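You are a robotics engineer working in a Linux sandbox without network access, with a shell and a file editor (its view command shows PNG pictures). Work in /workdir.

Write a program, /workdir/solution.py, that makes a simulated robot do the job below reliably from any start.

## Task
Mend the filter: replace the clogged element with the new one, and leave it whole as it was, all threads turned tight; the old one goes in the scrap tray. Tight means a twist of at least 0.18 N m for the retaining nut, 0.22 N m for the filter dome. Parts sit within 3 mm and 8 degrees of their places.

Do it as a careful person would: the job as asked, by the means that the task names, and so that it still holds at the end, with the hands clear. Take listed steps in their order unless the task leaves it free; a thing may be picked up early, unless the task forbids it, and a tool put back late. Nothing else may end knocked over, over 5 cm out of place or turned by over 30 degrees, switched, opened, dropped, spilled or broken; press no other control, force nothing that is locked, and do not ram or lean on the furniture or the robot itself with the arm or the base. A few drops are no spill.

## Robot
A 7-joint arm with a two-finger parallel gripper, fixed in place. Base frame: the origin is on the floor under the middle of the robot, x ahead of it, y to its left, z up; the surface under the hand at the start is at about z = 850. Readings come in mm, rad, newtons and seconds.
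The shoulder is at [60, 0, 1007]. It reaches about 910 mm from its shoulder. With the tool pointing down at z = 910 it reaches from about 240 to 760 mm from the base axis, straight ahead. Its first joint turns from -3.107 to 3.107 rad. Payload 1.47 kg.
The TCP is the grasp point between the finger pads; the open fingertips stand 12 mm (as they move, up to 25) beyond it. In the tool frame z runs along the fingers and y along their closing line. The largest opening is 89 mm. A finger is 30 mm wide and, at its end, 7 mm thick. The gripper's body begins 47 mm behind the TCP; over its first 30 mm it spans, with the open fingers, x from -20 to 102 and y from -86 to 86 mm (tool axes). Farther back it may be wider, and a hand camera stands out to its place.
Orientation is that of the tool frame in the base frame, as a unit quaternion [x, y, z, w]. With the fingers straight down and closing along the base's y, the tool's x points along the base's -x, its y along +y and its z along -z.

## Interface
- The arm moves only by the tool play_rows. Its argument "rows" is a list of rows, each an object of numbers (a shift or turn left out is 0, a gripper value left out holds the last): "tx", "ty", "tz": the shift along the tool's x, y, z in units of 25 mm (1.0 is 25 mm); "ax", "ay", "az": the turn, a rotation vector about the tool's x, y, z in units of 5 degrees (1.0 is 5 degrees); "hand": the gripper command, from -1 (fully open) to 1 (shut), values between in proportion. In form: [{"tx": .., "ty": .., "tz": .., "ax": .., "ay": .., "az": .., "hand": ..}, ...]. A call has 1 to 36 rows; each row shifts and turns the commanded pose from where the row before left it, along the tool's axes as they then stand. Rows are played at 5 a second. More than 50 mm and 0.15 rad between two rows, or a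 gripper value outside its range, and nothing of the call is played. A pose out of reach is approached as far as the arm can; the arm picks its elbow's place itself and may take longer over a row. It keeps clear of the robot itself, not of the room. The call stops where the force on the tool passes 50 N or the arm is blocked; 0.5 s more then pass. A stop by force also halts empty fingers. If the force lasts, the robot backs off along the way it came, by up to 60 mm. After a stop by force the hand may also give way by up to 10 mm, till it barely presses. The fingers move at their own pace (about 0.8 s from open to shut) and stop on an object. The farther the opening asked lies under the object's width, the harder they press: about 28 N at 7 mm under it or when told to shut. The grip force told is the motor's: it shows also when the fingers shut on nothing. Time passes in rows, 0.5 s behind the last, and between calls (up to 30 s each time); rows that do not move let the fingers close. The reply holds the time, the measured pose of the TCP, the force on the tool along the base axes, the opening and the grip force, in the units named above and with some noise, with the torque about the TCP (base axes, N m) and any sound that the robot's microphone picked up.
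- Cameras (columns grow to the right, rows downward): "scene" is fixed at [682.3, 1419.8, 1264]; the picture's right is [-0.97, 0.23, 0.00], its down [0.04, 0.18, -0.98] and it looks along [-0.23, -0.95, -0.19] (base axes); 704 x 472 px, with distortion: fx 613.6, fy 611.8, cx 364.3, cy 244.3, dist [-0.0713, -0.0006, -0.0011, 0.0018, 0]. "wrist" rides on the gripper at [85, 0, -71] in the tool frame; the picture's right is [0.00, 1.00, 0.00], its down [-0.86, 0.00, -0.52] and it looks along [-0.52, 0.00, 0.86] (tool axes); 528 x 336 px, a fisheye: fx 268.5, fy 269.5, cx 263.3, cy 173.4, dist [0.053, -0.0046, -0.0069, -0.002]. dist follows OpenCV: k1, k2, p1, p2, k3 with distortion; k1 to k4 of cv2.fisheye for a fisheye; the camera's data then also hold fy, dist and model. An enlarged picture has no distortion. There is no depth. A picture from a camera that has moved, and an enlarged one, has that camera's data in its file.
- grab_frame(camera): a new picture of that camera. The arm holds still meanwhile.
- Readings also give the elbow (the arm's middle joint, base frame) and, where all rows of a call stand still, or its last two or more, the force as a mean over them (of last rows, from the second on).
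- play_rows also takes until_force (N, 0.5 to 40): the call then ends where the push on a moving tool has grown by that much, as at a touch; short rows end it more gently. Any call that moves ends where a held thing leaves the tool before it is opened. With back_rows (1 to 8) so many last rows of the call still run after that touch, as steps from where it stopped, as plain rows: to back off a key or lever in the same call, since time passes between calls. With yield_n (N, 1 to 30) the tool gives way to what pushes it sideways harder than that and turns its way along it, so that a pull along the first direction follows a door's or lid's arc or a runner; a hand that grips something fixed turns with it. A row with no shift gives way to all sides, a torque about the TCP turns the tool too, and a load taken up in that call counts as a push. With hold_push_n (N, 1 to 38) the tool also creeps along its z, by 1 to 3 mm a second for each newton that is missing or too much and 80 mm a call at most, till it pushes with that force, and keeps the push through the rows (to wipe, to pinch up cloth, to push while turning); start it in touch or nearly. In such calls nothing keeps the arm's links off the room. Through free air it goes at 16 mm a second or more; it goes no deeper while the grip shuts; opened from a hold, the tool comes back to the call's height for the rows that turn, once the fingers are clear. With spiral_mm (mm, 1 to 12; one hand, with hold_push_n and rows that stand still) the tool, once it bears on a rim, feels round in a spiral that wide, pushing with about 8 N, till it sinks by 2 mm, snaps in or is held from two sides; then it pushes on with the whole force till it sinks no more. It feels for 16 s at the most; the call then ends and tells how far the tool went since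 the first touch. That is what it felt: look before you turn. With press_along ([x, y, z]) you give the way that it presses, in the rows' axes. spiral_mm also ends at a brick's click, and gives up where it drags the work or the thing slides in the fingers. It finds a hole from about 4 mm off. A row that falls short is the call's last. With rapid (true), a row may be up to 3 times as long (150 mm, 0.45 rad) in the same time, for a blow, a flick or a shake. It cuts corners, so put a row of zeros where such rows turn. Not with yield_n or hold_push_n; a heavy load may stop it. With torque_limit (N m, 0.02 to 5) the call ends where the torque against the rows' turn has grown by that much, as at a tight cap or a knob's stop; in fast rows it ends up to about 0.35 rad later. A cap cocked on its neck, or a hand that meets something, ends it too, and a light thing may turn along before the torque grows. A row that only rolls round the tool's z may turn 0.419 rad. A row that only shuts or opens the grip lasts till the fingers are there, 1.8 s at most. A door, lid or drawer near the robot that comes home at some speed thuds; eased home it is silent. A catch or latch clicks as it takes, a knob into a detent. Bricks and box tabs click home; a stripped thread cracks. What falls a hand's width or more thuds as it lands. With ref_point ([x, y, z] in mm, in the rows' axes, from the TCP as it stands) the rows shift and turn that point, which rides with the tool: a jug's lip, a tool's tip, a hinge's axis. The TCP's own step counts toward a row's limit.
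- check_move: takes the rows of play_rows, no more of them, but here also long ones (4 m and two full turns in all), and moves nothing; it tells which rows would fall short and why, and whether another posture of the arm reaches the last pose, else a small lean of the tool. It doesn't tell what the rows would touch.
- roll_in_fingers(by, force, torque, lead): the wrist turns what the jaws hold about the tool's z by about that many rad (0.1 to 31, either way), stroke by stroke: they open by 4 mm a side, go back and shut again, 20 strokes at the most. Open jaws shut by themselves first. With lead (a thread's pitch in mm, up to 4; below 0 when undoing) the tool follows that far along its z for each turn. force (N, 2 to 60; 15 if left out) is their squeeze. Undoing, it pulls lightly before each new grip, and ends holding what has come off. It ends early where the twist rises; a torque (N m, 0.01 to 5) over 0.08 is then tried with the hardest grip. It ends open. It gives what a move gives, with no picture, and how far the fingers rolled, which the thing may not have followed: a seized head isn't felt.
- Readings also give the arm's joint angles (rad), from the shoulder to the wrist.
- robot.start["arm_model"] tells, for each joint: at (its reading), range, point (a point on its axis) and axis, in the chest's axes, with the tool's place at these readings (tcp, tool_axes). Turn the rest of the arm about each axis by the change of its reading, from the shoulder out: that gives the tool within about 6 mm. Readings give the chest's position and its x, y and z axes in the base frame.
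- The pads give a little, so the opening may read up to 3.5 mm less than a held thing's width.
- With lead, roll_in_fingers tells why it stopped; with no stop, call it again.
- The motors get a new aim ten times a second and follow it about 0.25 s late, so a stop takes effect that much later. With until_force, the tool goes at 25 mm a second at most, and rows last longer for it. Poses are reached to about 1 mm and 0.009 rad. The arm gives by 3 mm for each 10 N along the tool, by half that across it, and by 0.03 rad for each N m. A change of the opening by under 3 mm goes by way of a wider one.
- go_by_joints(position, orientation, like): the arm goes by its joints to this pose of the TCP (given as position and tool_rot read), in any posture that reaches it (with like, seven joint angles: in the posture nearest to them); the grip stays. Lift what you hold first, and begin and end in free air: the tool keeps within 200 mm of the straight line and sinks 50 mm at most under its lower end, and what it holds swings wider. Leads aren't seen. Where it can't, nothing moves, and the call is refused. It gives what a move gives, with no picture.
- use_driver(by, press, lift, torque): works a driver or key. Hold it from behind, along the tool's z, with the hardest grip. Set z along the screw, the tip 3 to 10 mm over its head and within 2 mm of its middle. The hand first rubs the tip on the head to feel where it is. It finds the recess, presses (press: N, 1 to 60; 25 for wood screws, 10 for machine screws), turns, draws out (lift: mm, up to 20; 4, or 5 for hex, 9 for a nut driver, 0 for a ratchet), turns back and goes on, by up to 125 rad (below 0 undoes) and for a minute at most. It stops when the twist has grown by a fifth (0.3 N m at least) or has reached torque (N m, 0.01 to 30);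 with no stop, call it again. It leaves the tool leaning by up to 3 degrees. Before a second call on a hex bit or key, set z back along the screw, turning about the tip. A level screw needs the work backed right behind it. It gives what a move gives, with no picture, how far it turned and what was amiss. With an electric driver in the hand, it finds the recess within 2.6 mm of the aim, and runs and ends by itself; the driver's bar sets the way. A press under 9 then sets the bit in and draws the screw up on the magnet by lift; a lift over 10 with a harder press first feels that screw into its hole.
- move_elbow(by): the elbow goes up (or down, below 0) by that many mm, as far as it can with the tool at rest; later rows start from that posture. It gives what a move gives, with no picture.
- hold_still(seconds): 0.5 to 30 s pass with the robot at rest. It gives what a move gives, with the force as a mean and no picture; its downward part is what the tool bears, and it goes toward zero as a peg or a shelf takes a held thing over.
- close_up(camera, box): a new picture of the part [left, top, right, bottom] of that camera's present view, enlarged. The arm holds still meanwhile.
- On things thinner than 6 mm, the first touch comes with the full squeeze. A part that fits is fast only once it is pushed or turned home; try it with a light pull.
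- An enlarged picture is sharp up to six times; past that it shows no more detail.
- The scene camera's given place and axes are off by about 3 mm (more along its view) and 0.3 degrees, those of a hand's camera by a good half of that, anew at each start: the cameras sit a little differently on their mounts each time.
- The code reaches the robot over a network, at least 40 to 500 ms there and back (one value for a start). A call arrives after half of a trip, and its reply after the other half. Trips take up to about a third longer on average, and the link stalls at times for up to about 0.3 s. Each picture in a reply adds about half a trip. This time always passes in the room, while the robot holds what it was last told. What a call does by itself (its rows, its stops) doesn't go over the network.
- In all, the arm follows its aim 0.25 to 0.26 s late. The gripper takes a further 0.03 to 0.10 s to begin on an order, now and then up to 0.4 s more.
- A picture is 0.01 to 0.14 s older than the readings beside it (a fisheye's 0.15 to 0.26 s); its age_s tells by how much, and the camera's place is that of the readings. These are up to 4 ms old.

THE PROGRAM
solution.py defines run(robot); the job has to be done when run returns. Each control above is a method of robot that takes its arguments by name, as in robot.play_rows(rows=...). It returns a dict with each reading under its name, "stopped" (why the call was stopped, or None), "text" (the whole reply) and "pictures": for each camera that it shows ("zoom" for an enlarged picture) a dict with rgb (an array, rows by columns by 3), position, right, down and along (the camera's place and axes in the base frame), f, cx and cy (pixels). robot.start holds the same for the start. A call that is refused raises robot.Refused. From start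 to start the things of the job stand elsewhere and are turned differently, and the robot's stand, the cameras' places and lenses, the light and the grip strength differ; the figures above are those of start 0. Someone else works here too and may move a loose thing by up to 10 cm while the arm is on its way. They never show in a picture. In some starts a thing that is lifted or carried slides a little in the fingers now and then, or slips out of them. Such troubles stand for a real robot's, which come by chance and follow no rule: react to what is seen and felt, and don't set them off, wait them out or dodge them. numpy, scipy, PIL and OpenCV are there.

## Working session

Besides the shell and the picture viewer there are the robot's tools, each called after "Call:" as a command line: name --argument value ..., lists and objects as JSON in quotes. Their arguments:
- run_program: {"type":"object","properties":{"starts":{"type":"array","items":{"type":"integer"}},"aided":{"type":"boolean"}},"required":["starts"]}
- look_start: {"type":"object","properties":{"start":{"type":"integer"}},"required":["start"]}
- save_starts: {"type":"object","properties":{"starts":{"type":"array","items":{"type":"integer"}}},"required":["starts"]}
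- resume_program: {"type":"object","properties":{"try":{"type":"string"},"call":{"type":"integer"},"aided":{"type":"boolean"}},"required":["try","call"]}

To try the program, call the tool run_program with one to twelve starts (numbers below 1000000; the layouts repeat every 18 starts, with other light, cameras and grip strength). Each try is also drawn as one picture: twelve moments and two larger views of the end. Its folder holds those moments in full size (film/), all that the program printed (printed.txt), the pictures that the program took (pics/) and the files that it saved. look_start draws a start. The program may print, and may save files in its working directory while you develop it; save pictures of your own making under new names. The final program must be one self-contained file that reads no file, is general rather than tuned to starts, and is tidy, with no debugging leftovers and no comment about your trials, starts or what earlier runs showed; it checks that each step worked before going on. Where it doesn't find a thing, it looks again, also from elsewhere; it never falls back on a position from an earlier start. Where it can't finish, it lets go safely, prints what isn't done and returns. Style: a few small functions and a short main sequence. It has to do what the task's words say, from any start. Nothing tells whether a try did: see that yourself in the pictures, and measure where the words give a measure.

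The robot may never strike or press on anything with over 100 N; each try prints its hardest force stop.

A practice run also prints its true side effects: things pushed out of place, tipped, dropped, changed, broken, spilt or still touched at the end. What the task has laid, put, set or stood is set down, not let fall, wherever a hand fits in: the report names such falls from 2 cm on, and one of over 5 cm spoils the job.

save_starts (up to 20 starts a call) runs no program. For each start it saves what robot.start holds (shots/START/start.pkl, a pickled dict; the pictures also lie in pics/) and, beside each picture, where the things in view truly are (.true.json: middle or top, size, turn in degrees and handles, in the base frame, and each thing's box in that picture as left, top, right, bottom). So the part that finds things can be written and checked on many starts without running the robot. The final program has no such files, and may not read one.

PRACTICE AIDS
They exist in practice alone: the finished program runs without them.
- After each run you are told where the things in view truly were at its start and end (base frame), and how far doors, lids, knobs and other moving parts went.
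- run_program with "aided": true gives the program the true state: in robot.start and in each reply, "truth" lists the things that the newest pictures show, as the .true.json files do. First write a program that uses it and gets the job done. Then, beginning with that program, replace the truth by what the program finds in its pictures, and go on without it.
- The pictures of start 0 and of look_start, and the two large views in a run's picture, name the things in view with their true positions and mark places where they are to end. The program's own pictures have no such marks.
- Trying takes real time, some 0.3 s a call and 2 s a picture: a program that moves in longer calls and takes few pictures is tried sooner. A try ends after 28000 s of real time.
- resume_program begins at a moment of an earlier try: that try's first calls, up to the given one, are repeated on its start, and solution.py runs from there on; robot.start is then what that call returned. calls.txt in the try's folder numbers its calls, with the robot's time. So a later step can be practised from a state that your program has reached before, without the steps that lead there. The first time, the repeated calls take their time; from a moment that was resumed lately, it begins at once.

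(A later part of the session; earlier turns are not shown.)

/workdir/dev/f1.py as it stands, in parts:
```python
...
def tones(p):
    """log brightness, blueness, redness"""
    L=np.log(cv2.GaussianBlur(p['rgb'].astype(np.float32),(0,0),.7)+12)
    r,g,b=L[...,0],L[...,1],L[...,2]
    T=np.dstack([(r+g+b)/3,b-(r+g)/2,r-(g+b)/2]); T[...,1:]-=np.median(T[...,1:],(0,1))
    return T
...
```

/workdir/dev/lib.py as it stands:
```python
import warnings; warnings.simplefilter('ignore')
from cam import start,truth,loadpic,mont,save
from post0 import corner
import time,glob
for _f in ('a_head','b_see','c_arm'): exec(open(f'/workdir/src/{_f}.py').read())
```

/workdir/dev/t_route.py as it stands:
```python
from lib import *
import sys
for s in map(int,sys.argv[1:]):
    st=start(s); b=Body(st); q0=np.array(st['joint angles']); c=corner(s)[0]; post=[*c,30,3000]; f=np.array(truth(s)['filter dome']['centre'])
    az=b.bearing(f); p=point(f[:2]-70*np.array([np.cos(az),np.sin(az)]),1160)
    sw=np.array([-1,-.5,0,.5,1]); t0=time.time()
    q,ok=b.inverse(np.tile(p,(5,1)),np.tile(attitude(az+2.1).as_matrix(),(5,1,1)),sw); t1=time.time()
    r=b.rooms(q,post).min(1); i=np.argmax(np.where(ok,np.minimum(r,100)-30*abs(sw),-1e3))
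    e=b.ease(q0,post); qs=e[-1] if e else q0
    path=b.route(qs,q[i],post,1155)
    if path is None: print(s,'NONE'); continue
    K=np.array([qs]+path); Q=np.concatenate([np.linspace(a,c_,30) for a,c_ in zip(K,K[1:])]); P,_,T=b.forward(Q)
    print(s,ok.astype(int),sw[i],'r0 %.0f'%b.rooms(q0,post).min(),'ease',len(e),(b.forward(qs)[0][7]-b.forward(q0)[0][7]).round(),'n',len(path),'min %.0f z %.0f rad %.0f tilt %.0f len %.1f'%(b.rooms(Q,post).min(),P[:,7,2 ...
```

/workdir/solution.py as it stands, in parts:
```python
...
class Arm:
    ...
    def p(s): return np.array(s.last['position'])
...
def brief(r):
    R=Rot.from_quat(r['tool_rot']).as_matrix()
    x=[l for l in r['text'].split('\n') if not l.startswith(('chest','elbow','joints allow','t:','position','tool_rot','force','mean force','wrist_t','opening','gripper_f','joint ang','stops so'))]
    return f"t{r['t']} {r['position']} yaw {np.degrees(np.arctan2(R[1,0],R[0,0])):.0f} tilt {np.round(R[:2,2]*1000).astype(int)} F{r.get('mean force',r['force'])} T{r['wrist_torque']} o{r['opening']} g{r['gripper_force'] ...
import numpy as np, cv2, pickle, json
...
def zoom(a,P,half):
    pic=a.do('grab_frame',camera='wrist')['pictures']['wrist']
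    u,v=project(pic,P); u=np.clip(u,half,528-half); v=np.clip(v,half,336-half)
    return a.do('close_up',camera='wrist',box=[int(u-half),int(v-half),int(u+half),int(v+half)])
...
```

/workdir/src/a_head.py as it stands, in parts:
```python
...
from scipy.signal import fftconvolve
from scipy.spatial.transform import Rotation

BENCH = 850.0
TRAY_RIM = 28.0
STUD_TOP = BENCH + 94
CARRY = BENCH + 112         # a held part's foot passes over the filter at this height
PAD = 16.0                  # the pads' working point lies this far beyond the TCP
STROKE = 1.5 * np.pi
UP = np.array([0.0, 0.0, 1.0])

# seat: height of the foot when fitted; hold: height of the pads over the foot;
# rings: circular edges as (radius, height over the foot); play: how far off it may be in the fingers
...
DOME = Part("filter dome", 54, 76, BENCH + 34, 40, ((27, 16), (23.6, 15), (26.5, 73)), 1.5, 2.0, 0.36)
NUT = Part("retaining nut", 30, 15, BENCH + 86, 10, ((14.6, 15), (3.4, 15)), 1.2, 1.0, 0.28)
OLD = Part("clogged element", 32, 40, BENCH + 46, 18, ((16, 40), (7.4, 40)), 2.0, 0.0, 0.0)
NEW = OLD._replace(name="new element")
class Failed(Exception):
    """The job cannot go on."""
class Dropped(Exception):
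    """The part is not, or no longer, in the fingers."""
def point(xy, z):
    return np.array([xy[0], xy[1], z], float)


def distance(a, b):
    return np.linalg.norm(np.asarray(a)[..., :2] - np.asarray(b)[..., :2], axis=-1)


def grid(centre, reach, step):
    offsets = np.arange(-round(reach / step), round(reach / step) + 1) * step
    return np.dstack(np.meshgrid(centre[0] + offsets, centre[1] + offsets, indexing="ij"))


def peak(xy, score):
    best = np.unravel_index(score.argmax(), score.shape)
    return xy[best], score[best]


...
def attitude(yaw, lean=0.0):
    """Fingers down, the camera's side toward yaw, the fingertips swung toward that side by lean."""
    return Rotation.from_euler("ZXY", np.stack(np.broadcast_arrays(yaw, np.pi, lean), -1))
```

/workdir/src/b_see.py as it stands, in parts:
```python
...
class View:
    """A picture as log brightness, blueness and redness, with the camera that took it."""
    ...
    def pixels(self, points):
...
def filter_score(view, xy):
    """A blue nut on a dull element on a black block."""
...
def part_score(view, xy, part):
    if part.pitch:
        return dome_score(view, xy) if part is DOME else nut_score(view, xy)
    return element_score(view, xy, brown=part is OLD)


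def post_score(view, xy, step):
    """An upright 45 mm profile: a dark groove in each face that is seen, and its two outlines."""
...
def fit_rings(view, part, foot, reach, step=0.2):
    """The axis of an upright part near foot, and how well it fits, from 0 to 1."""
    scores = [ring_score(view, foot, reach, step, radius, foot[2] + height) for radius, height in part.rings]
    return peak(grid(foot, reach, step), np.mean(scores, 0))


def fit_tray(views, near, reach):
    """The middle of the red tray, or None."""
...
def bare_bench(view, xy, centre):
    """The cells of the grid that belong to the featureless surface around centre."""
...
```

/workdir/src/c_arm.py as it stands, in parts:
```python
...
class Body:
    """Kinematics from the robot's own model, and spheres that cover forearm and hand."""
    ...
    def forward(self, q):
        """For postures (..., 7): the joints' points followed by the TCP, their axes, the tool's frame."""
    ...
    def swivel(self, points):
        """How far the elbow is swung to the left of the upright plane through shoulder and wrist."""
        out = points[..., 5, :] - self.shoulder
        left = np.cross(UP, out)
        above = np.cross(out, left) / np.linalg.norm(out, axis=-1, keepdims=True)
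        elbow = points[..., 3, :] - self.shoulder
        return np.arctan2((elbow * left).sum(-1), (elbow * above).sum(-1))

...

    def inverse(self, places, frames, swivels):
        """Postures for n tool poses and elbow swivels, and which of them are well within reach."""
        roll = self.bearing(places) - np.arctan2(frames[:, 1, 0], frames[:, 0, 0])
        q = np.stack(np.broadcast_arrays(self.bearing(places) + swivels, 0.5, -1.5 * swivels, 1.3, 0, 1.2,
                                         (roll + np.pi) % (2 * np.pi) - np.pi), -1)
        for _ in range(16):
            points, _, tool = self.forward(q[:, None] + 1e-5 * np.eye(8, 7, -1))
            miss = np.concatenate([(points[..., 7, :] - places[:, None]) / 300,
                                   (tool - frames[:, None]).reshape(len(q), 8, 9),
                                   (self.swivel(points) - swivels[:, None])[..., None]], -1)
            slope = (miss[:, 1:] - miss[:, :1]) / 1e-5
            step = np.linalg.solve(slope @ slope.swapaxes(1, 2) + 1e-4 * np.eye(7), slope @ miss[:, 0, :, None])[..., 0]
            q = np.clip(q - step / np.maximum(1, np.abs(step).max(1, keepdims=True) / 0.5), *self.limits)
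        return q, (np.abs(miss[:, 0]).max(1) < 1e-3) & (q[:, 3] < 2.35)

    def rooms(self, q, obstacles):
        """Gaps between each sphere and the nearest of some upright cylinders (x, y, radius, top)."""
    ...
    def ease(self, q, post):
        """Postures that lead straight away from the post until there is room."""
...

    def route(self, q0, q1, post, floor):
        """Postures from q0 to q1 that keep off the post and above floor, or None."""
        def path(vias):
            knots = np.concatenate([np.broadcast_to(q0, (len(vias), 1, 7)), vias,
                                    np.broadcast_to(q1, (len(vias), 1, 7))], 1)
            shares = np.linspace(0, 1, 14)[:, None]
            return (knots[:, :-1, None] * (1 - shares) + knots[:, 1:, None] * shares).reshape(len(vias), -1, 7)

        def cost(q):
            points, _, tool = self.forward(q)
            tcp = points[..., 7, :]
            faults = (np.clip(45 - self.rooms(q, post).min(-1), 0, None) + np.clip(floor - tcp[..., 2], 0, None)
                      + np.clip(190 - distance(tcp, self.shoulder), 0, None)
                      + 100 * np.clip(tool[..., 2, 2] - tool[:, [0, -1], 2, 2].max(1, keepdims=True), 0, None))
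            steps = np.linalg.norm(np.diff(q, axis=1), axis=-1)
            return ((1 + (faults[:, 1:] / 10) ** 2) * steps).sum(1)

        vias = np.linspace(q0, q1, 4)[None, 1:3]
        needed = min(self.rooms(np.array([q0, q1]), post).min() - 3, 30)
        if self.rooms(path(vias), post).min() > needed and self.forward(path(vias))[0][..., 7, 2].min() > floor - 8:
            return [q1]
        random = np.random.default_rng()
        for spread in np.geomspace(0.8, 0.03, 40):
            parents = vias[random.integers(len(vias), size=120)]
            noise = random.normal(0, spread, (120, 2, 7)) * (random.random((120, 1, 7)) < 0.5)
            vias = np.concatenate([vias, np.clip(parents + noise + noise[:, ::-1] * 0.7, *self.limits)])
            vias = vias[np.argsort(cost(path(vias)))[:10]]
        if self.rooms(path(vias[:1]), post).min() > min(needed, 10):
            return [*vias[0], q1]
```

```bash
cd /workdir/src; python - <<'E'
s=open('c_arm.py').read()
i=s.index('    def route(')
s=s[:i]+'''    def legs(self, starts, ends, post):
        """For straight moves in joint space: the least room to the post, the lowest TCP, the most lean."""
        count = int(np.abs(ends - starts).max() / 0.12) + 8
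        q = np.linspace(starts, ends, count)
        points, _, tool = self.forward(q)
        return self.rooms(q, post).min((0, -1)), points[..., 7, 2].min(0), np.arccos(-tool[..., 2, 2].max(0) * 0.999)

    def stations(self, q, toward, count):
        """Random postures of the same kind as q, high above the bench, between q and a bearing."""
        random = np.random.default_rng()
        start = self.bearing(self.forward(q)[0][7])
        bearing = start + random.uniform(-0.2, 1.2, count) * (toward - start) + random.normal(0, 0.1, count)
        out = np.stack([np.cos(bearing), np.sin(bearing), 0 * bearing], -1) * random.triangular(160, 180, 480, (count, 1))
        places = point(self.shoulder, BENCH + 340) + out + random.uniform(0, 80, (count, 1)) * UP
        frames = attitude(bearing + random.uniform(-2.8, 2.8, count)).as_matrix()
        seeds = q + np.outer(bearing - start, np.eye(7)[0])
        postures, reached = self.inverse(places, frames, random.normal(0, 0.3, count), seeds)
        return postures[reached]

    def route(self, q0, q1, post):
        """Postures that lead from q0 to q1 without nearing the post or sinking, or None."""
        ends = np.array([q0, q1])
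        tcp = self.forward(ends)[0][:, 7]
        needed, floor = min(self.rooms(ends, post).min() - 3, 30), tcp[:, 2].min() - 10
        room, lowest, _ = self.legs(q0, q1, post)
        if room > needed and lowest > floor:
            return [q1]
        for _ in range(4):
            nodes = np.vstack([ends, np.linspace(q0, q1, 30) + np.random.default_rng().normal(0, 0.15, (30, 7)),
                               self.stations(q0, self.bearing(tcp[1]), 70), self.stations(q1, self.bearing(tcp[0]), 70)])
            nodes = np.clip(nodes, *self.limits)
            length = np.linalg.norm(nodes[:, None] - nodes, axis=-1)
            i, j = np.repeat(np.arange(len(nodes)), 14), np.argsort(length)[:, 1:15].ravel()
            i, j = np.r_[i, np.ones(len(nodes), int)], np.r_[j, np.arange(len(nodes))]
            room, lowest, lean = self.legs(nodes[i], nodes[j], post)
            costs = np.zeros_like(length)
            costs[i, j] = ((room > min(needed, 15)) & (lowest > floor)) * (0.3 + length[i, j] + lean + np.clip(35 - room, 0, None) / 10)
            _, after = dijkstra(costs, directed=False, indices=1, return_predecessors=True)
            path = [0]
            while after[path[-1]] >= 0:
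                path.append(after[path[-1]])
            if path[-1] == 1:
                return list(nodes[path[1:]])
'''
s=s.replace('''    def inverse(self, places, frames, swivels):
        """Postures for n tool poses and elbow swivels, and which of them are well within reach."""
        roll = self.bearing(places) - np.arctan2(frames[:, 1, 0], frames[:, 0, 0])
        q = np.stack(np.broadcast_arrays(self.bearing(places) + swivels, 0.5, -1.5 * swivels, 1.3, 0, 1.2,
                                         (roll + np.pi) % (2 * np.pi) - np.pi), -1)
''','''    def inverse(self, places, frames, swivels, q=None):
        """Postures for n tool poses and elbow swivels, and which of them are well within reach."""
        if q is None:
            roll = self.bearing(places) - np.arctan2(frames[:, 1, 0], frames[:, 0, 0])
            q = np.stack(np.broadcast_arrays(self.bearing(places) + swivels, 0.5, -1.5 * swivels, 1.3, 0, 1.2,
                                             (roll + np.pi) % (2 * np.pi) - np.pi), -1)
''')
open('c_arm.py','w').write(s)
h=open('a_head.py').read().replace("from scipy.spatial.transform","from scipy.sparse.csgraph import dijkstra\nfrom scipy.spatial.transform")
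open('a_head.py','w').write(h)
E
cd ../dev; python - <<'E'
s=open('t_route.py').read()
s=s.replace("    path=b.route(qs,q[i],post,1155)\n","""    P,_,T=b.forward(qs)
    if P[7,2]<1165: qs=b.inverse(point(P[7],1170)[None],T[None],b.swivel(P)[None],qs[None])[0][0]
    path=b.route(qs,q[i],post)
""")
open('t_route.py','w').write(s)
E
python t_route.py 0 1 2 3 5 7 8 9 11 13 14 17 18 22 23 32 34 36 39 40 40 40 44 48 50 51 51 54 54 54 56 65 68 70
```

```text
0 [1 1 1 1 1] 0.0 r0 -34 ease 2 [ 79. -36.  -6.] n 1 min 21 z 1160 rad 473 tilt 1 len 0.5 t 0.0
1 [1 1 1 1 1] 0.0 r0 1 ease 1 [27. -5. 55.] n 2 min 18 z 1159 rad 473 tilt 5 len 1.6 t 1.5
2 [1 1 1 1 1] 0.0 r0 -17 ease 1 [ 49. -39.  34.] n 1 min 25 z 1160 rad 498 tilt 0 len 0.4 t 0.0
3 [1 1 1 1 1] 0.0 r0 183 ease 0 [-0.  0. 21.] n 1 min 62 z 1160 rad 350 tilt 11 len 2.0 t 0.0
5 [1 1 1 1 1] 0.0 r0 328 ease 0 [0. 0. 0.] n 1 min 159 z 1160 rad 340 tilt 7 len 1.5 t 0.0
7 [1 1 1 1 1] 0.0 r0 23 ease 0 [-0.  0. 55.] n 2 min 15 z 1153 rad 473 tilt 14 len 2.2 t 0.6
8 [1 1 1 1 1] 0.0 r0 25 ease 0 [0. 0. 0.] n 2 min 25 z 1160 rad 264 tilt 1 len 1.4 t 1.3
9 [1 1 1 1 1] 0.0 r0 -44 ease 1 [ 62.  18. -21.] n 3 min 17 z 1160 rad 371 tilt 10 len 7.6 t 1.1
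11 [1 1 1 1 1] 0.0 r0 26 ease 0 [ 0. -0. 12.] n 1 min 32 z 1160 rad 317 tilt 5 len 5.2 t 0.0
13 [1 1 1 1 1] 0.0 r0 -19 ease 1 [53. -9. 55.] n 1 min 21 z 1160 rad 368 tilt 1 len 0.9 t 0.0
14 [1 1 1 1 1] 0.0 r0 54 ease 0 [-0.  0. 28.] n 2 min 37 z 1160 rad 232 tilt 2 len 5.4 t 1.6
17 [1 1 1 1 1] 0.0 r0 -11 ease 1 [ 43. -11.  25.] n 2 min 21 z 1158 rad 432 tilt 4 len 3.3 t 1.0
18 [1 1 1 1 1] 0.0 r0 -23 ease 1 [ 51.  -2. -21.] n 2 min 24 z 1160 rad 473 tilt 15 len 2.1 t 0.5
22 [1 1 1 1 1] -0.5 r0 -41 ease 1 [ 58. -37.  55.] n 5 min 22 z 1153 rad 228 tilt 16 len 7.1 t 0.5
23 [1 1 1 1 1] 0.0 r0 -8 ease 1 [ 21. -31.  14.] n 1 min 23 z 1160 rad 274 tilt 2 len 0.6 t 0.0
32 [1 1 1 1 1] 0.0 r0 205 ease 0 [0. 0. 0.] n 1 min 194 z 1160 rad 411 tilt 0 len 0.5 t 0.0
34 [1 1 1 1 1] 0.0 r0 27 ease 0 [0. 0. 0.] n 2 min 27 z 1160 rad 250 tilt 11 len 1.6 t 1.2
36 [1 1 1 1 1] 0.0 r0 12 ease 1 [ 26. -11.  24.] n 1 min 23 z 1160 rad 435 tilt 2 len 1.5 t 0.0
39 [1 1 1 1 1] 0.0 r0 -3 ease 1 [ 20. -36.   6.] n 2 min 22 z 1160 rad 338 tilt 4 len 1.2 t 0.6
40 [1 1 1 1 1] -0.5 r0 10 ease 1 [-15.   2.   3.] n 7 min 21 z 1154 rad 173 tilt 17 len 7.4 t 1.2
40 [1 1 1 1 1] -0.5 r0 10 ease 1 [-15.   2.   3.] n 7 min 23 z 1154 rad 170 tilt 12 len 6.3 t 2.3
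40 [1 1 1 1 1] -0.5 r0 10 ease 1 [-15.   2.   3.] n 7 min 21 z 1153 rad 172 tilt 10 len 4.6 t 2.5
44 [1 1 1 1 1] 0.0 r0 11 ease 1 [ 14. -16.  10.] n 2 min 25 z 1160 rad 333 tilt 3 len 0.9 t 0.9
48 [1 1 1 1 1] 0.0 r0 17 ease 1 [ 8. -2. -1.] n 2 min 26 z 1160 rad 432 tilt 10 len 2.5 t 0.9
50 [1 1 1 1 1] 0.0 r0 336 ease 0 [-0. -0. 18.] n 1 min 194 z 1160 rad 440 tilt 0 len 0.6 t 0.0
51 [1 1 1 1 1] 0.0 r0 11 ease 1 [-17.   2.   0.] n 4 min 28 z 1160 rad 204 tilt 1 len 3.1 t 1.9
51 [1 1 1 1 1] 0.0 r0 11 ease 1 [-17.   2.   0.] n 4 min 26 z 1160 rad 182 tilt 1 len 3.2 t 2.0
54 NONE
54 NONE
54 NONE
56 [1 1 1 1 1] 0.0 r0 2 ease 1 [ 23. -33.   7.] n 2 min 25 z 1160 rad 334 tilt 9 len 1.1 t 1.2
65 [1 1 1 1 1] 0.0 r0 6 ease 1 [17.  1.  4.] n 2 min 23 z 1160 rad 369 tilt 16 len 2.3 t 1.0
68 [1 1 1 1 1] 0.0 r0 325 ease 0 [0. 0. 0.] n 1 min 194 z 1160 rad 355 tilt 0 len 0.6 t 0.0
70 [1 1 1 1 1] 0.0 r0 27 ease 0 [-0.  0. 12.] n 2 min 26 z 1160 rad 274 tilt 0 len 1.5 t 0.9
```

```bash
cd /workdir/src; python - <<'E'
s=open('c_arm.py').read()
s=s.replace("random.uniform(-0.2, 1.2, count) * (toward - start) + random.normal(0, 0.1, count)","random.random(count) * (toward - start) + random.normal(0, 0.35, count)")
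s=s.replace('''            i, j = np.repeat(np.arange(len(nodes)), 14), np.argsort(length)[:, 1:15].ravel()
            i, j = np.r_[i, np.ones(len(nodes), int)], np.r_[j, np.arange(len(nodes))]
''','''            linked = (length.argsort().argsort() < 12) | (random.random(length.shape) < 0.04)
            linked[:2] = True
            i, j = np.nonzero(np.triu(linked | linked.T, 1))
''')
s=s.replace("np.random.default_rng().normal","random.normal").replace("        random = np.random.default_rng()\n","")
s=s.replace("70), self","90), self").replace("70)])","90)])")
open('c_arm.py','w').write(s)
h=open('a_head.py').read().replace("UP = np.array([0.0, 0.0, 1.0])\n","UP = np.array([0.0, 0.0, 1.0])\nrandom = np.random.default_rng(0)\n")
open('a_head.py','w').write(h)
E
cd ../dev; python t_route.py 9 22 40 40 40 40 51 54 54 54 54 54
```

```text
9 [1 1 1 1 1] 0.0 r0 -44 ease 1 [ 62.  18. -21.] n 2 min 21 z 1160 rad 418 tilt 14 len 2.6 t 1.4
22 [1 1 1 1 1] -0.5 r0 -41 ease 1 [ 58. -37.  55.] n 3 min 22 z 1152 rad 351 tilt 14 len 4.8 t 0.7
40 [1 1 1 1 1] -0.5 r0 10 ease 1 [-15.   2.   3.] n 4 min 16 z 1150 rad 183 tilt 20 len 4.8 t 0.6
40 [1 1 1 1 1] -0.5 r0 10 ease 1 [-15.   2.   3.] n 7 min 23 z 1160 rad 165 tilt 7 len 6.5 t 0.7
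40 [1 1 1 1 1] -0.5 r0 10 ease 1 [-15.   2.   3.] n 7 min 23 z 1150 rad 173 tilt 9 len 12.7 t 1.5
40 [1 1 1 1 1] -0.5 r0 10 ease 1 [-15.   2.   3.] n 7 min 17 z 1151 rad 179 tilt 11 len 5.9 t 0.7
51 [1 1 1 1 1] 0.0 r0 11 ease 1 [-17.   2.   0.] n 4 min 26 z 1160 rad 197 tilt 2 len 2.8 t 2.1
54 [1 1 1 1 1] 0.0 r0 -6 ease 1 [-4. 77. 54.] n 5 min 21 z 1160 rad 180 tilt 117 len 9.4 t 0.4
54 [1 1 1 1 1] 0.0 r0 -6 ease 1 [-4. 77. 54.] n 5 min 21 z 1160 rad 168 tilt 120 len 10.1 t 0.7
54 [1 1 1 1 1] 0.0 r0 -6 ease 1 [-4. 77. 54.] n 5 min 21 z 1160 rad 189 tilt 114 len 9.0 t 0.4
54 [1 1 1 1 1] 0.0 r0 -6 ease 1 [-4. 77. 54.] n 4 min 21 z 1160 rad 177 tilt 119 len 9.5 t 0.5
54 [1 1 1 1 1] 0.0 r0 -6 ease 1 [-4. 77. 54.] n 5 min 21 z 1160 rad 203 tilt 117 len 9.6 t 0.4
```

```bash
cd /workdir/src; cat > d_move.py <<'E'


# ---------------------------------------------------------------- moving

class Arm:
    """The robot, with what it holds and the post that it has to keep off."""

    def __init__(self, robot):
        self.robot, self.reply, self.body = robot, robot.start, Body(robot.start)
        self.post = []
        self.hand = -1.0
        self.held = None
        self.mount = np.zeros(6)        # error of the hand camera's place and aim, in the tool frame
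        self.first = self.position, self.rotation, View(robot.start["pictures"]["wrist"])

    @property
    def position(self):
        return np.array(self.reply["position"])

    @property
    def rotation(self):
        return Rotation.from_quat(self.reply["tool_rot"])

    @property
    def posture(self):
        return np.array(self.reply["joint angles"])

    @property
    def pads(self):
        return self.position + self.rotation.apply(PAD * UP)

    def look(self, at=None, radius=40):
        """A view from the hand camera: all of it, or enlarged around a point."""
        if at is None:
            picture = self.robot.grab_frame(camera="wrist")["pictures"]["wrist"]
        else:
            position, rotation, view = self.first
            at = position + (rotation * self.rotation.inv()).apply(at - self.position)
            half = min(int(radius * view.picture["f"] / np.linalg.norm(at - view.eye)), 160)
            u, v = np.clip(view.pixels(at), half, np.array(view.tones.shape[1::-1]) - half).astype(int).tolist()
            picture = self.robot.close_up(camera="wrist", box=[u - half, v - half, u + half, v + half])["pictures"]["zoom"]
        return View(picture, self.rotation.apply(self.mount.reshape(2, 3)).ravel())

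    def heed(self, reply):
        """Take in a reply; tell whether a touch or a twist ended the call."""
        self.reply, why = reply, reply["stopped"] or ""
        if self.held and ("left the tool" in why or reply["opening"] < self.held.width - 8):
            part, self.held = self.held, None
            raise Dropped(f"the {part.name} slipped out")
        if "blocked" in why:
            raise Failed(why)
        return bool(why)

    def play(self, rows, **options):
        return self.heed(self.robot.play_rows(rows=[dict(row, hand=self.hand) for row in rows], **options))

    def glide(self, pads, rotation=None, step=15.0, **options):
        """Move the pads' working point in a straight line."""
        start, rotation = self.rotation, self.rotation if rotation is None else rotation
        shift = pads - rotation.apply(PAD * UP) - self.position
        turn = (start.inv() * rotation).as_rotvec()
        count = int(np.clip(np.ceil(max(np.linalg.norm(shift) / step, np.linalg.norm(turn) / 0.1)), 1, 35))
        rows = [np.r_[(start * Rotation.from_rotvec(turn * i / count)).inv().apply(shift) / 25, np.degrees(turn) / 5]
                for i in range(count)]
        names = "tx", "ty", "tz", "ax", "ay", "az"
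        return self.play([dict(zip(names, (row / count).tolist())) for row in rows] + [{}], **options)

    def settle(self, pads, rotation, within=0.6):
        """Work off what the last move left, in free air."""
        for _ in range(4):
            miss = (self.pads - pads) * [1, 1, 0.6]
            if np.linalg.norm(miss) < within and (self.rotation * rotation.inv()).magnitude() < 0.01:
                return
            self.glide(pads, rotation)

    def feel(self, pads, rotation, step=2.0):
        """Go gently toward a place; tell whether something is in the way."""
        for _ in range(6):
            before = self.position
            if not self.glide(pads, rotation, step, until_force=4):
                return False
            if np.linalg.norm(self.position - before) < 1.0:
                break
        return True

    def rise(self, z):
        if self.pads[2] < z - 3:
            self.glide(point(self.pads, z))

    def roll(self, angle, push=0.0, step=0.4, **options):
        """Turn about the tool's axis, clockwise from above, after a push along it."""
        count = int(np.ceil(abs(angle) / step))
        rows = [{"tz": push / 25}] * bool(push) + [{"az": float(np.degrees(angle) / 5 / count)}] * count
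        return self.play(rows + [{}], **options)

    def weigh(self):
        """The mean upward force on the tool."""
        self.play([{}] * 3)
        return self.reply.get("mean force", self.reply["force"])[2]

    def open(self, width):
        self.held, self.hand = None, float(np.clip(1 - 2 * width / 89, -1, 1))
        for _ in range(3):
            self.play([{}])
            if abs(self.reply["opening"] - width) < 4:
                return

    def grip(self, part):
        self.hand = 1.0
        self.play([{}])
        if abs(self.reply["opening"] - part.width) > 5:
            raise Dropped(f"the fingers missed the {part.name}")
        self.held = part

    def jump(self, q):
        """Go straight to a posture, by the joints."""
        hops = int(np.abs(q - self.posture)[:6].max() / 1.2) + 1
        for step in np.linspace(self.posture, q, hops + 1)[1:]:
            points, _, tool = self.body.forward(step)
            if self.heed(self.robot.go_by_joints(position=points[7].tolist(), like=step.tolist(),
                                                 orientation=Rotation.from_matrix(tool).as_quat().tolist())):
                raise Failed(self.reply["stopped"])

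    def go(self, q):
        """Go to a posture, round the post where need be."""
        for _ in range(4):
            try:
                for step in self.body.ease(self.posture, self.post):
                    self.jump(step)
                route = self.body.route(self.posture, q, self.post)
                for step in route or []:
                    self.jump(step)
                if route:
                    return
            except self.robot.Refused:
                pass
        raise Failed("there is no clear way past the post")

    def ways(self, places, leans=(0.0,), turns=np.linspace(-2.75, 2.75, 15), things=()):
        """Attitudes, each with its first posture, that bring the pads to all the places; the roomiest first."""
        places, found = np.atleast_2d(places), []
        turn, swivel = (a.ravel() for a in np.meshgrid(turns, [0, -0.35, 0.35, -0.7, 0.7, -1.1, 1.1]))
        for lean in leans:
            rotations = attitude(self.body.bearing(places[0]) + turn, lean)
            solved = [self.body.inverse(place - rotations.apply(PAD * UP), rotations.as_matrix(), swivel) for place in places]
            q, reached = np.array([s[0] for s in solved]), np.all([s[1] for s in solved], 0)
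            to_post = self.body.rooms(q, self.post).min((0, 2))
            to_things = self.body.rooms(q[-1], things).min(1)
            merit = (3 * np.minimum(to_things, 15) + np.minimum(to_post, 35) + 0.5 * np.minimum(to_post, 100)
                     - 80 * abs(lean) - 15 * np.abs(swivel) - 3 * np.abs(q[0] - self.posture).sum(1))
            found += [(merit[i], turn[i], rotations[i], q[0, i]) for i in np.flatnonzero(reached & (to_post > 10))]
            if any(way[0] > 70 for way in found):
                break
        best = []
        for way in sorted(found, key=lambda way: -way[0]):
            if all(abs(way[1] - other[1]) > 0.7 for other in best):
                best.append(way)
        if not best:
            raise Failed(f"no posture reaches {places[-1].round()}")
        return [way[2:] for way in best]
E
cat > e_job.py <<'E'


# ---------------------------------------------------------------- finding things

def find_post(arm, scene):
    """Place the post from two sides or more; where it is not ahead of the camera, look behind."""
    xy = grid(arm.position, 570, 3.0)
    votes = post_score(arm.first[2], xy, 3.0) * (distance(xy, arm.position) > 65)
    spot, sureness = peak(xy, votes)
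    if sureness > 0.55:
        turns = [-0.9 * np.sign(arm.rotation.inv().apply(point(spot - arm.position[:2], 0))[1])]
    else:
        arm.glide(arm.pads - arm.rotation.apply([60, 0, 0]), until_force=6)
        turns = -np.sign(arm.posture[6]) * np.array([1.8, 1.4])
    for turn in turns:
        arm.jump(np.clip(arm.posture + turn * np.eye(7)[6], *arm.body.limits))
        votes += post_score(arm.look(), xy, 3.0) * (distance(xy, arm.position) > 65)
    spot, sureness = peak(xy, votes * (1 + cv2.dilate(post_score(scene, xy, 3.0), np.ones((3, 3)))))
    arm.post = [(*spot, 30, 3000)] if sureness > 0.6 else []


def find_filter(arm, scene):
    """The filter's rough place, from the start's pictures and then from ever nearer."""
    xy = grid((400, 0), 700, 4.0)
    votes = sum(np.sqrt(cv2.dilate(filter_score(view, xy), np.ones((5, 5)))) for view in (scene, arm.first[2]))
    votes *= (distance(xy, arm.body.shoulder) > 250) & (distance(xy, arm.body.shoulder) < 720)
    for step in arm.body.ease(arm.posture, arm.post):
        arm.jump(step)
    arm.rise(BENCH + 305)
    for attempt in range(4):
        out = point(peak(xy, votes)[0] - arm.body.shoulder[:2], 0)
        perch = point(arm.body.shoulder + out * min(0.88, 540 / np.linalg.norm(out)), BENCH + 305)
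        ways = arm.ways(perch)
        arm.go(ways[attempt % len(ways)][1])
        seen = cv2.dilate(filter_score(arm.look(), xy), np.ones((3, 3)))
        votes += np.sqrt(seen)
        spot, _ = peak(xy, votes)
        spot, sureness = peak(xy, seen * (distance(xy, spot) < 20))
        if sureness > 0.45:
            return spot
    raise Failed("the filter is not to be seen")


def calibrate(arm, axis):
    """Sight the nut from several sides and heights: this gives both its axis and the camera's error."""
    top, sights = NUT.seat + NUT.height, []
    for z, turn in (top + 110, 2.1), (top + 110, 0), (top + 110, -2.1), (top + 35, -2.6), (top + 35, -0.9), \
            (top + 35, 0.9), (top + 35, 2.6):
        arm.go(arm.ways(point(axis, z), turns=[turn])[0][1])
        view = arm.look(point(axis, top), 30 if sights else 45)
        seen, fit = fit_rings(view, NUT, point(axis, NUT.seat), 7 if sights else 20)
        if fit > 0.25:
            axis = axis if sights else seen
            sights.append((arm.rotation, view.eye, point(seen, top) - view.eye))

    def misses(guess):
        out = [guess[2:5] / 15, guess[5:] / 0.03]
        for rotation, eye, ray in sights:
            eye, ray = eye + rotation.apply(guess[2:5]), ray + np.cross(rotation.apply(guess[5:]), ray)
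            out.append((eye + ray * (top - eye[2]) / ray[2])[:2] - guess[:2])
        return np.concatenate(out)

    result = least_squares(misses, np.r_[axis, np.zeros(6)], loss="cauchy", f_scale=0.4, x_scale="jac")
    if (np.linalg.norm(result.fun[6:].reshape(-1, 2), axis=1) < 0.7).sum() < 4:
        raise Failed("the filter's axis cannot be made out")
    arm.mount = result.x[2:]
    return result.x[:2]


class Bench:
    """Where the filter, the tray and the loose parts are, and where the bench is bare."""

    def __init__(self, arm):
        self.arm = arm
        scene = View(arm.robot.start["pictures"]["scene"])
        arm.open(0)
        find_post(arm, scene)
        rough = find_filter(arm, scene)
        arm.open(89)
        self.axis = calibrate(arm, rough)
        self.xy = grid(self.axis, 380, 2.5)
        self.places = {NEW: None}
        self.survey()

    def survey(self):
        """Look all round from over the filter."""
        arm, views = self.arm, []
        arm.rise(CARRY + 25)
        for turn in np.sign(arm.posture[6] + 1e-6) * np.array([-2.2, -0.75, 0.75, 2.2]):
            arm.go(arm.ways(point(self.axis, BENCH + 210), turns=[turn])[0][1])
            views.append(arm.look())
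        self.views = views
        self.bare = sum(bare_bench(view, self.xy, self.axis).astype(int) for view in views) > 0
        self.tray = fit_tray(views, self.axis, 380)
        for part in self.places:
            votes = sum(np.sqrt(cv2.dilate(part_score(view, self.xy, part), np.ones((2, 2)))) for view in views)
            spot, sureness = peak(self.xy, votes * (distance(self.xy, self.axis) > 48))
            self.places[part] = spot if sureness > 1.0 else None

    def things(self, other_than=None):
        """Upright cylinders (x, y, radius, top) over all that stands on the bench."""
        depth = cv2.distanceTransform((~self.bare).astype(np.uint8), cv2.DIST_L2, 3)[::6, ::6] * 2.5
        xy = self.xy[::6, ::6]
        tall = (depth > 22) & (depth < 130) & (distance(xy, self.axis) > 70)
        things = [(*self.axis, 45, BENCH + 40), (*self.axis, 20, BENCH + 102)]
        if self.tray is not None:
            tall &= distance(xy, self.tray) > 75
            things.append((*self.tray, 68, BENCH + TRAY_RIM))
        things += [(*spot, part.width / 2, BENCH + part.height) for part, spot in self.places.items()
                   if spot is not None and part is not other_than]
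        return things + [(*spot, 8, BENCH + 1.4 * d) for spot, d in zip(xy[tall], depth[tall])]

    def free_spot(self, taken):
        """A bare place near the filter, away from other things and easy to reach."""
        shoulder = self.arm.body.shoulder[:2]
        merit = (1.5 * np.minimum(cv2.distanceTransform(self.bare.astype(np.uint8), cv2.DIST_L2, 3) * 2.5, 75)
                 + np.minimum(distance(self.xy, self.axis), 120) - 0.25 * distance(self.xy, self.axis)
                 - np.clip(distance(self.xy, shoulder) - 620, 0, None) * 2)
        others = [spot for spot in [*self.places.values(), *taken] if spot is not None]
        merit += np.min([np.minimum(distance(self.xy, spot), 120) for spot in others] or [0], 0) * 1.5
        for post in self.arm.post:
            out = self.xy - shoulder
            share = np.clip(out @ (post[:2] - shoulder) / (out * out).sum(-1), 0, 1)
            merit += np.minimum(distance(shoulder + share[..., None] * out, post), 140)
        return peak(self.xy, merit * self.bare)[0]


# ---------------------------------------------------------------- handling

class Job:
    def __init__(self, arm):
        self.arm, self.bench = arm, Bench(arm)
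        self.lean = self.hold = 0.0         # of the present grip: the tool's lean, the pads' height over the foot
        self.strokes = {}

    def hover(self, foot, **options):
        """Carry the held part to over a place; returns the tool's attitude there."""
        self.arm.rise(CARRY + self.hold)
        rotation, q = self.arm.ways([point(foot, CARRY + self.hold), foot + self.hold * UP], [self.lean], **options)[0]
        self.arm.go(q)
        return rotation

    def let_go(self, part):
        self.arm.open(part.width + 16)
        self.arm.glide(self.arm.pads + (part.height - self.hold + 15) * UP, step=8)
        self.arm.rise(CARRY + 25)

    def set_down(self, part, foot, rotation):
        """Lower the held part till it stands, and let go; False where it does not come to rest at that height."""
        arm, pads = self.arm, foot + self.hold * UP
        if not arm.feel(pads + 15 * UP, rotation, step=5):
            if arm.feel(pads - 8 * UP, rotation):
                self.let_go(part)
                return True
        return False

    def park(self, part):
        """Stand the held part on a free spot."""
        bench, taken = self.bench, []
        for _ in range(4):
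            spot = bench.free_spot(taken)
            bench.places[part] = None
            rotation = self.hover(point(spot, BENCH), things=bench.things())
            xy = grid(spot, 60, 2.5)
            if bare_bench(self.arm.look(), xy, spot)[distance(xy, spot) < 35].mean() > 0.8:
                if self.set_down(part, point(spot, BENCH), rotation):
                    bench.places[part] = spot
                    return
            taken.append(spot)
        raise Failed(f"there is no place for the {part.name}")

    def scrap(self, part):
        """Stand the held part in the tray."""
        bench = self.bench
        for _ in range(5):
            if bench.tray is None:
                bench.survey()
                continue
            aim = bench.tray
            rotation = self.hover(point(aim, BENCH + 4))
            bench.tray = fit_tray([self.arm.look()], aim, 200)
            if bench.tray is not None and distance(bench.tray, aim) < 20:
                if self.set_down(part, point(bench.tray, BENCH + 4), rotation):
                    return
        raise Failed("the scrap tray cannot be made out")

    def fetch(self, part):
        """Find the part on the bench and lift it; False where it is not on the bench."""
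        arm, bench = self.arm, self.bench
        for attempt in range(4):
            if attempt or bench.places.get(part) is None:
                bench.places[part] = None
                bench.survey()
                if bench.places[part] is None:
                    return False
            foot = point(bench.places[part], BENCH)
            arm.open(part.width + 24)
            for rotation, q in arm.ways([point(foot, CARRY + part.hold + 3), foot + part.hold * UP], (0, 0.25, 0.4, 0.6),
                                        things=bench.things(part))[:2]:
                arm.go(q)
                xy, fit = fit_rings(arm.look(foot + part.height / 2 * UP, 55), part, foot, 14)
                if fit > 0.35 and self.pick(part, point(xy, BENCH), rotation):
                    return True
        raise Failed(f"the {part.name} cannot be picked up")

    def pick(self, part, foot, rotation):
        arm = self.arm
        self.lean = float(np.arcsin(rotation.apply([1, 0, 0])[2]))
        self.hold = max(part.hold, 10 + 15 * abs(np.sin(self.lean)))
        pads = foot + self.hold * UP
        clear = point(foot, foot[2] + part.height + 14)
        if not arm.feel(clear, rotation, step=5):
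            arm.settle(clear, rotation)
            if not arm.feel(pads, rotation, step=4):
                arm.settle(pads, rotation, 0.5)
                arm.grip(part)
                self.offset = arm.rotation.inv().apply(foot - arm.pads) * [1, 0, 1]
                return True
        arm.rise(CARRY + 25)
        return False

    def slid(self, part):
        """Whether the held part is no longer where it was gripped."""
        foot = self.arm.pads + self.arm.rotation.apply(self.offset)
        xy, fit = fit_rings(self.arm.look(foot + part.height / 2 * UP, part.width * 0.9), part, foot, 8)
        return fit < 0.2 or distance(xy, foot) > part.play

    def reach_around(self, part, turn, raised=0.0):
        """Put the open fingers around a part on the filter; returns the pads' place and the attitude."""
        arm, pads = self.arm, point(self.bench.axis, part.seat + part.hold + raised)
        self.lean, self.hold = 0.0, part.hold
        arm.rise(CARRY + 25)
        arm.open(part.width + 16)
        rotation, q = arm.ways([point(pads, CARRY + 25), pads], turns=[turn])[0]
        arm.go(q)
        if arm.feel(pads, rotation, step=4):
            raise Failed(f"something is in the way of the {part.name}")
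        arm.settle(pads, rotation)
        return pads, rotation

    def regrip(self, part, pads, rotation):
        """Let go, roll back the short of the last joint's range to the attitude, and grip again."""
        arm = self.arm
        arm.open(part.width + 12)
        back = (arm.rotation.inv() * rotation).as_rotvec()[2]
        wanted = arm.body.bearing(pads) - np.arctan2(*rotation.apply([1, 0, 0])[1::-1])
        wanted = (wanted + np.pi) % (2 * np.pi) - np.pi - arm.posture[6]
        arm.roll(back + 2 * np.pi * round((wanted - back) / (2 * np.pi)))
        arm.settle(pads, rotation, 0.8)
        arm.grip(part)

    def unscrew(self, part):
        """Undo the part stroke by stroke till a light pull lifts it."""
        arm, lead = self.arm, part.pitch * STROKE / (2 * np.pi)
        pads, rotation = self.reach_around(part, -2.2)
        free = arm.weigh()
        arm.grip(part)
        for stroke in range(1, 16):
            if arm.roll(-STROKE, push=-lead - 0.5, torque_limit=1.5):
                raise Failed(f"the {part.name} does not turn")
            arm.glide(arm.pads + 2 * UP)
            if arm.weigh() > free - 2.5 and not arm.feel(arm.pads + 8 * UP, arm.rotation):
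                self.strokes.setdefault(part, stroke)
                return
            arm.glide(point(arm.pads, pads[2] + lead * stroke))
            self.regrip(part, pads + lead * stroke * UP, rotation)
        raise Failed(f"the {part.name} does not come off")

    def take_off(self, part):
        if part.pitch:
            self.unscrew(part)
        else:
            self.reach_around(part, 0.0)
            self.arm.grip(part)
        if self.arm.feel(point(self.arm.pads, CARRY + self.hold), self.arm.rotation, step=4):
            raise Failed(f"the {part.name} sticks")

    def put_on(self, part):
        """Lower the held part over the stud till it bears; False where it sits badly in the fingers or catches."""
        arm = self.arm
        rotation = self.hover(point(self.bench.axis, part.seat), **({"turns": [2.2]} if part.pitch else {}))
        if self.slid(part):
            return False
        seated = point(self.bench.axis, part.seat) - rotation.apply(self.offset)
        above = point(seated, seated[2] + (CARRY if part is DOME else STUD_TOP + 6) - part.seat)
        arm.glide(above, rotation)
        arm.settle(above, rotation, 0.45)
        if part is DOME and not arm.feel(seated + 18 * UP, rotation, step=4):
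            arm.settle(seated + 18 * UP, rotation, 0.5)
        arm.feel(seated - 4 * UP, rotation)
        return arm.pads[2] - seated[2] < (9 if part.pitch else 4)

    def tighten(self, part):
        """Turn on in small steps till the wrist bears the part's twist."""
        borne = 0
        for _ in range(16):
            self.arm.roll(0.035)
            borne = borne + 1 if self.arm.reply["wrist_torque"][2] > part.twist else 0
            if borne == 2:
                return True
        return False

    def screw_on(self, part):
        arm, lead = self.arm, part.pitch * STROKE / (2 * np.pi)
        pads, rotation = point(self.bench.axis, arm.pads[2]), arm.rotation
        rotation = attitude(np.arctan2(*rotation.apply([1, 0, 0])[1::-1]))
        for stroke in range(1, self.strokes[part] + 5):
            if arm.roll(STROKE, push=lead + 0.7, step=0.25, torque_limit=0.2) and self.tighten(part):
                return
            self.regrip(part, point(pads, max(pads[2] - lead * stroke, part.seat + part.hold)), rotation)
        raise Failed(f"the {part.name} does not come tight")

    def sits(self, part):
        """Whether the part is seen on its seat."""
        foot = point(self.bench.axis, part.seat)
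        for _, q in self.arm.ways(point(foot, CARRY + 35))[:3]:
            self.arm.go(q)
            xy, fit = fit_rings(self.arm.look(foot + part.height / 2 * UP, part.width), part, foot, 8)
            if fit > 0.25 and distance(xy, foot) < part.play:
                return True
        return False

    def remove(self, part, put_away):
        on_filter = True
        for _ in range(5):
            try:
                if on_filter or not self.fetch(part):
                    self.take_off(part)
                return put_away(part)
            except Dropped as trouble:
                print(trouble)
                self.arm.open(part.width + 24)
                on_filter = False
        raise Failed(f"the {part.name} keeps slipping out")

    def install(self, part):
        for _ in range(7):
            try:
                if not self.fetch(part):
                    if not part.pitch and self.sits(part):
                        return
                    self.take_off(part)
                elif self.put_on(part):
                    if part.pitch:
                        self.screw_on(part)
                    self.let_go(part)
                    self.bench.places.pop(part)
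                    if self.sits(part):
                        return
                    self.take_off(part)
                self.park(part)
            except Dropped as trouble:
                print(trouble)
                self.arm.open(part.width + 24)
                self.bench.places[part] = None
        raise Failed(f"the {part.name} does not go on")


def run(robot):
    arm = Arm(robot)
    job = Job(arm)
    job.remove(DOME, job.park)
    job.remove(NUT, job.park)
    job.remove(OLD, job.scrap)
    job.bench.places.pop(OLD, None)
    for part in NEW, NUT, DOME:
        job.install(part)
    arm.rise(BENCH + 210)
E
cat > dbg.py <<'E'


# ======== development hooks
import time as _time, traceback as _tb
np.set_printoptions(precision=2, suppress=True, linewidth=200)
_S = {"n": 0, "truth": {}}


class _Spy:
    def __init__(self, robot):
        self._r = robot; self.start = robot.start; self.Refused = robot.Refused
        self._truth(robot.start)

    def _truth(self, r):
        for t in r.get("truth") or []:
            if "centre" not in t: continue
            old = _S["truth"].get(t["name"]); new = (np.array(t["centre"]), t["tilt"])
            if old is None or np.abs(old[0] - new[0]).max() > 12 or abs(old[1] - new[1]) > 10:
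                print("      TRUTH", t["name"], t["centre"], "tilt", t["tilt"])
                _S["truth"][t["name"]] = new

    def __getattr__(self, name):
        def call(**k):
            _S["n"] += 1
            try:
                r = getattr(self._r, name)(**k)
            except self.Refused as e:
                print(f"#{_S['n']} {name} REFUSED {e}"); raise
            if "position" in r:
                R = Rotation.from_quat(r["tool_rot"]).as_matrix(); arm = _S.get("arm")
                x = [l[:110] for l in r["text"].split("\n") if l.strip() and not l.startswith(("chest", "elbow", "joints allow", "t:", "position", "tool_rot", "force", "mean force", "wrist_t", "opening", "gripper_f", "joint ang", "stops so", "hardest"))]
                q = np.array(r["joint angles"])
                extra = f"sw {arm.body.swivel(arm.body.forward(q)[0]):.2f} room {arm.body.rooms(q, arm.post).min():.0f}" if arm else ""
                opts = {a: b for a, b in k.items() if a not in ("rows", "position", "orientation", "like")}
                print(f"#{_S['n']} {name[:4]}{len(k.get('rows', []))} {opts or ''} t{r['t']} {r['position']} y{np.degrees(np.arctan2(R[1,0],R[0,0])):.0f} l{np.round(R[:2,2]*1000).astype(int)} F{r.get('mean force', r['force'])} T{r['wrist_torque'][2]} o{r['opening']} g{r['gripper_force']} j7 {q[6]:.2f} {extra} {'; '.join(x)}")
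            else:
                print(f"#{_S['n']} {name}")
            self._truth(r)
            return r
        return call


def _trace(owner, name, show=lambda *a, **k: ""):
    f = getattr(owner, name) if not isinstance(owner, dict) else owner[name]
    def g(*a, **k):
        names = [x.name for x in a if isinstance(x, Part)]
        if not isinstance(owner, dict): print("==", name, *names)
        r = f(*a, **k)
        print("  ->", name, *names, show(r, *a, **k))
        return r
    if isinstance(owner, dict): owner[name] = g
    else: setattr(owner, name, g)


_G = globals()
_trace(_G, "fit_rings", lambda r, v, p, foot, *a: f"foot {foot} d {r[0]-foot[:2]} fit {r[1]:.2f}")
_trace(_G, "fit_tray", lambda r, *a: r)
_trace(_G, "find_post", lambda r, arm, s: np.array(arm.post))
_trace(_G, "find_filter", lambda r, *a: r)
_trace(_G, "calibrate", lambda r, arm, a: f"{r} MOUNT {arm.mount[:3].round(3).tolist()+arm.mount[3:].round(5).tolist()}")
_trace(Bench, "survey", lambda r, b: {p.name: v for p, v in b.places.items()})
_trace(Bench, "free_spot", lambda r, *a: r)
for _n in ("park", "scrap", "fetch", "pick", "slid", "unscrew", "put_on", "tighten", "screw_on", "sits", "set_down"):
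    _trace(Job, _n, lambda r, *a, **k: r)
_init = Arm.__init__
def _arm_init(self, robot):
    _init(self, robot); _S["arm"] = self
Arm.__init__ = _arm_init
_ls = least_squares
def least_squares(*a, **k):
    r = _ls(*a, **k); print("  residuals", r.fun[6:]); return r
_run = run
def run(robot):
    try:
        _run(_Spy(robot))
    except Exception:
        print(_tb.format_exc()[-1500:])
E
cat > build.sh <<'E'
#!/bin/sh
cd /workdir/src
cat a_head.py b_see.py c_arm.py d_move.py e_job.py "$@" > ../solution.py
python -c "import ast;ast.parse(open('/workdir/solution.py').read())" && wc -l ../solution.py
E
chmod +x build.sh; cat > x_init.py <<'E'
def _run(robot):
    Job(Arm(robot))
E
./build.sh dbg.py x_init.py
```

```text
941 ../solution.py
```

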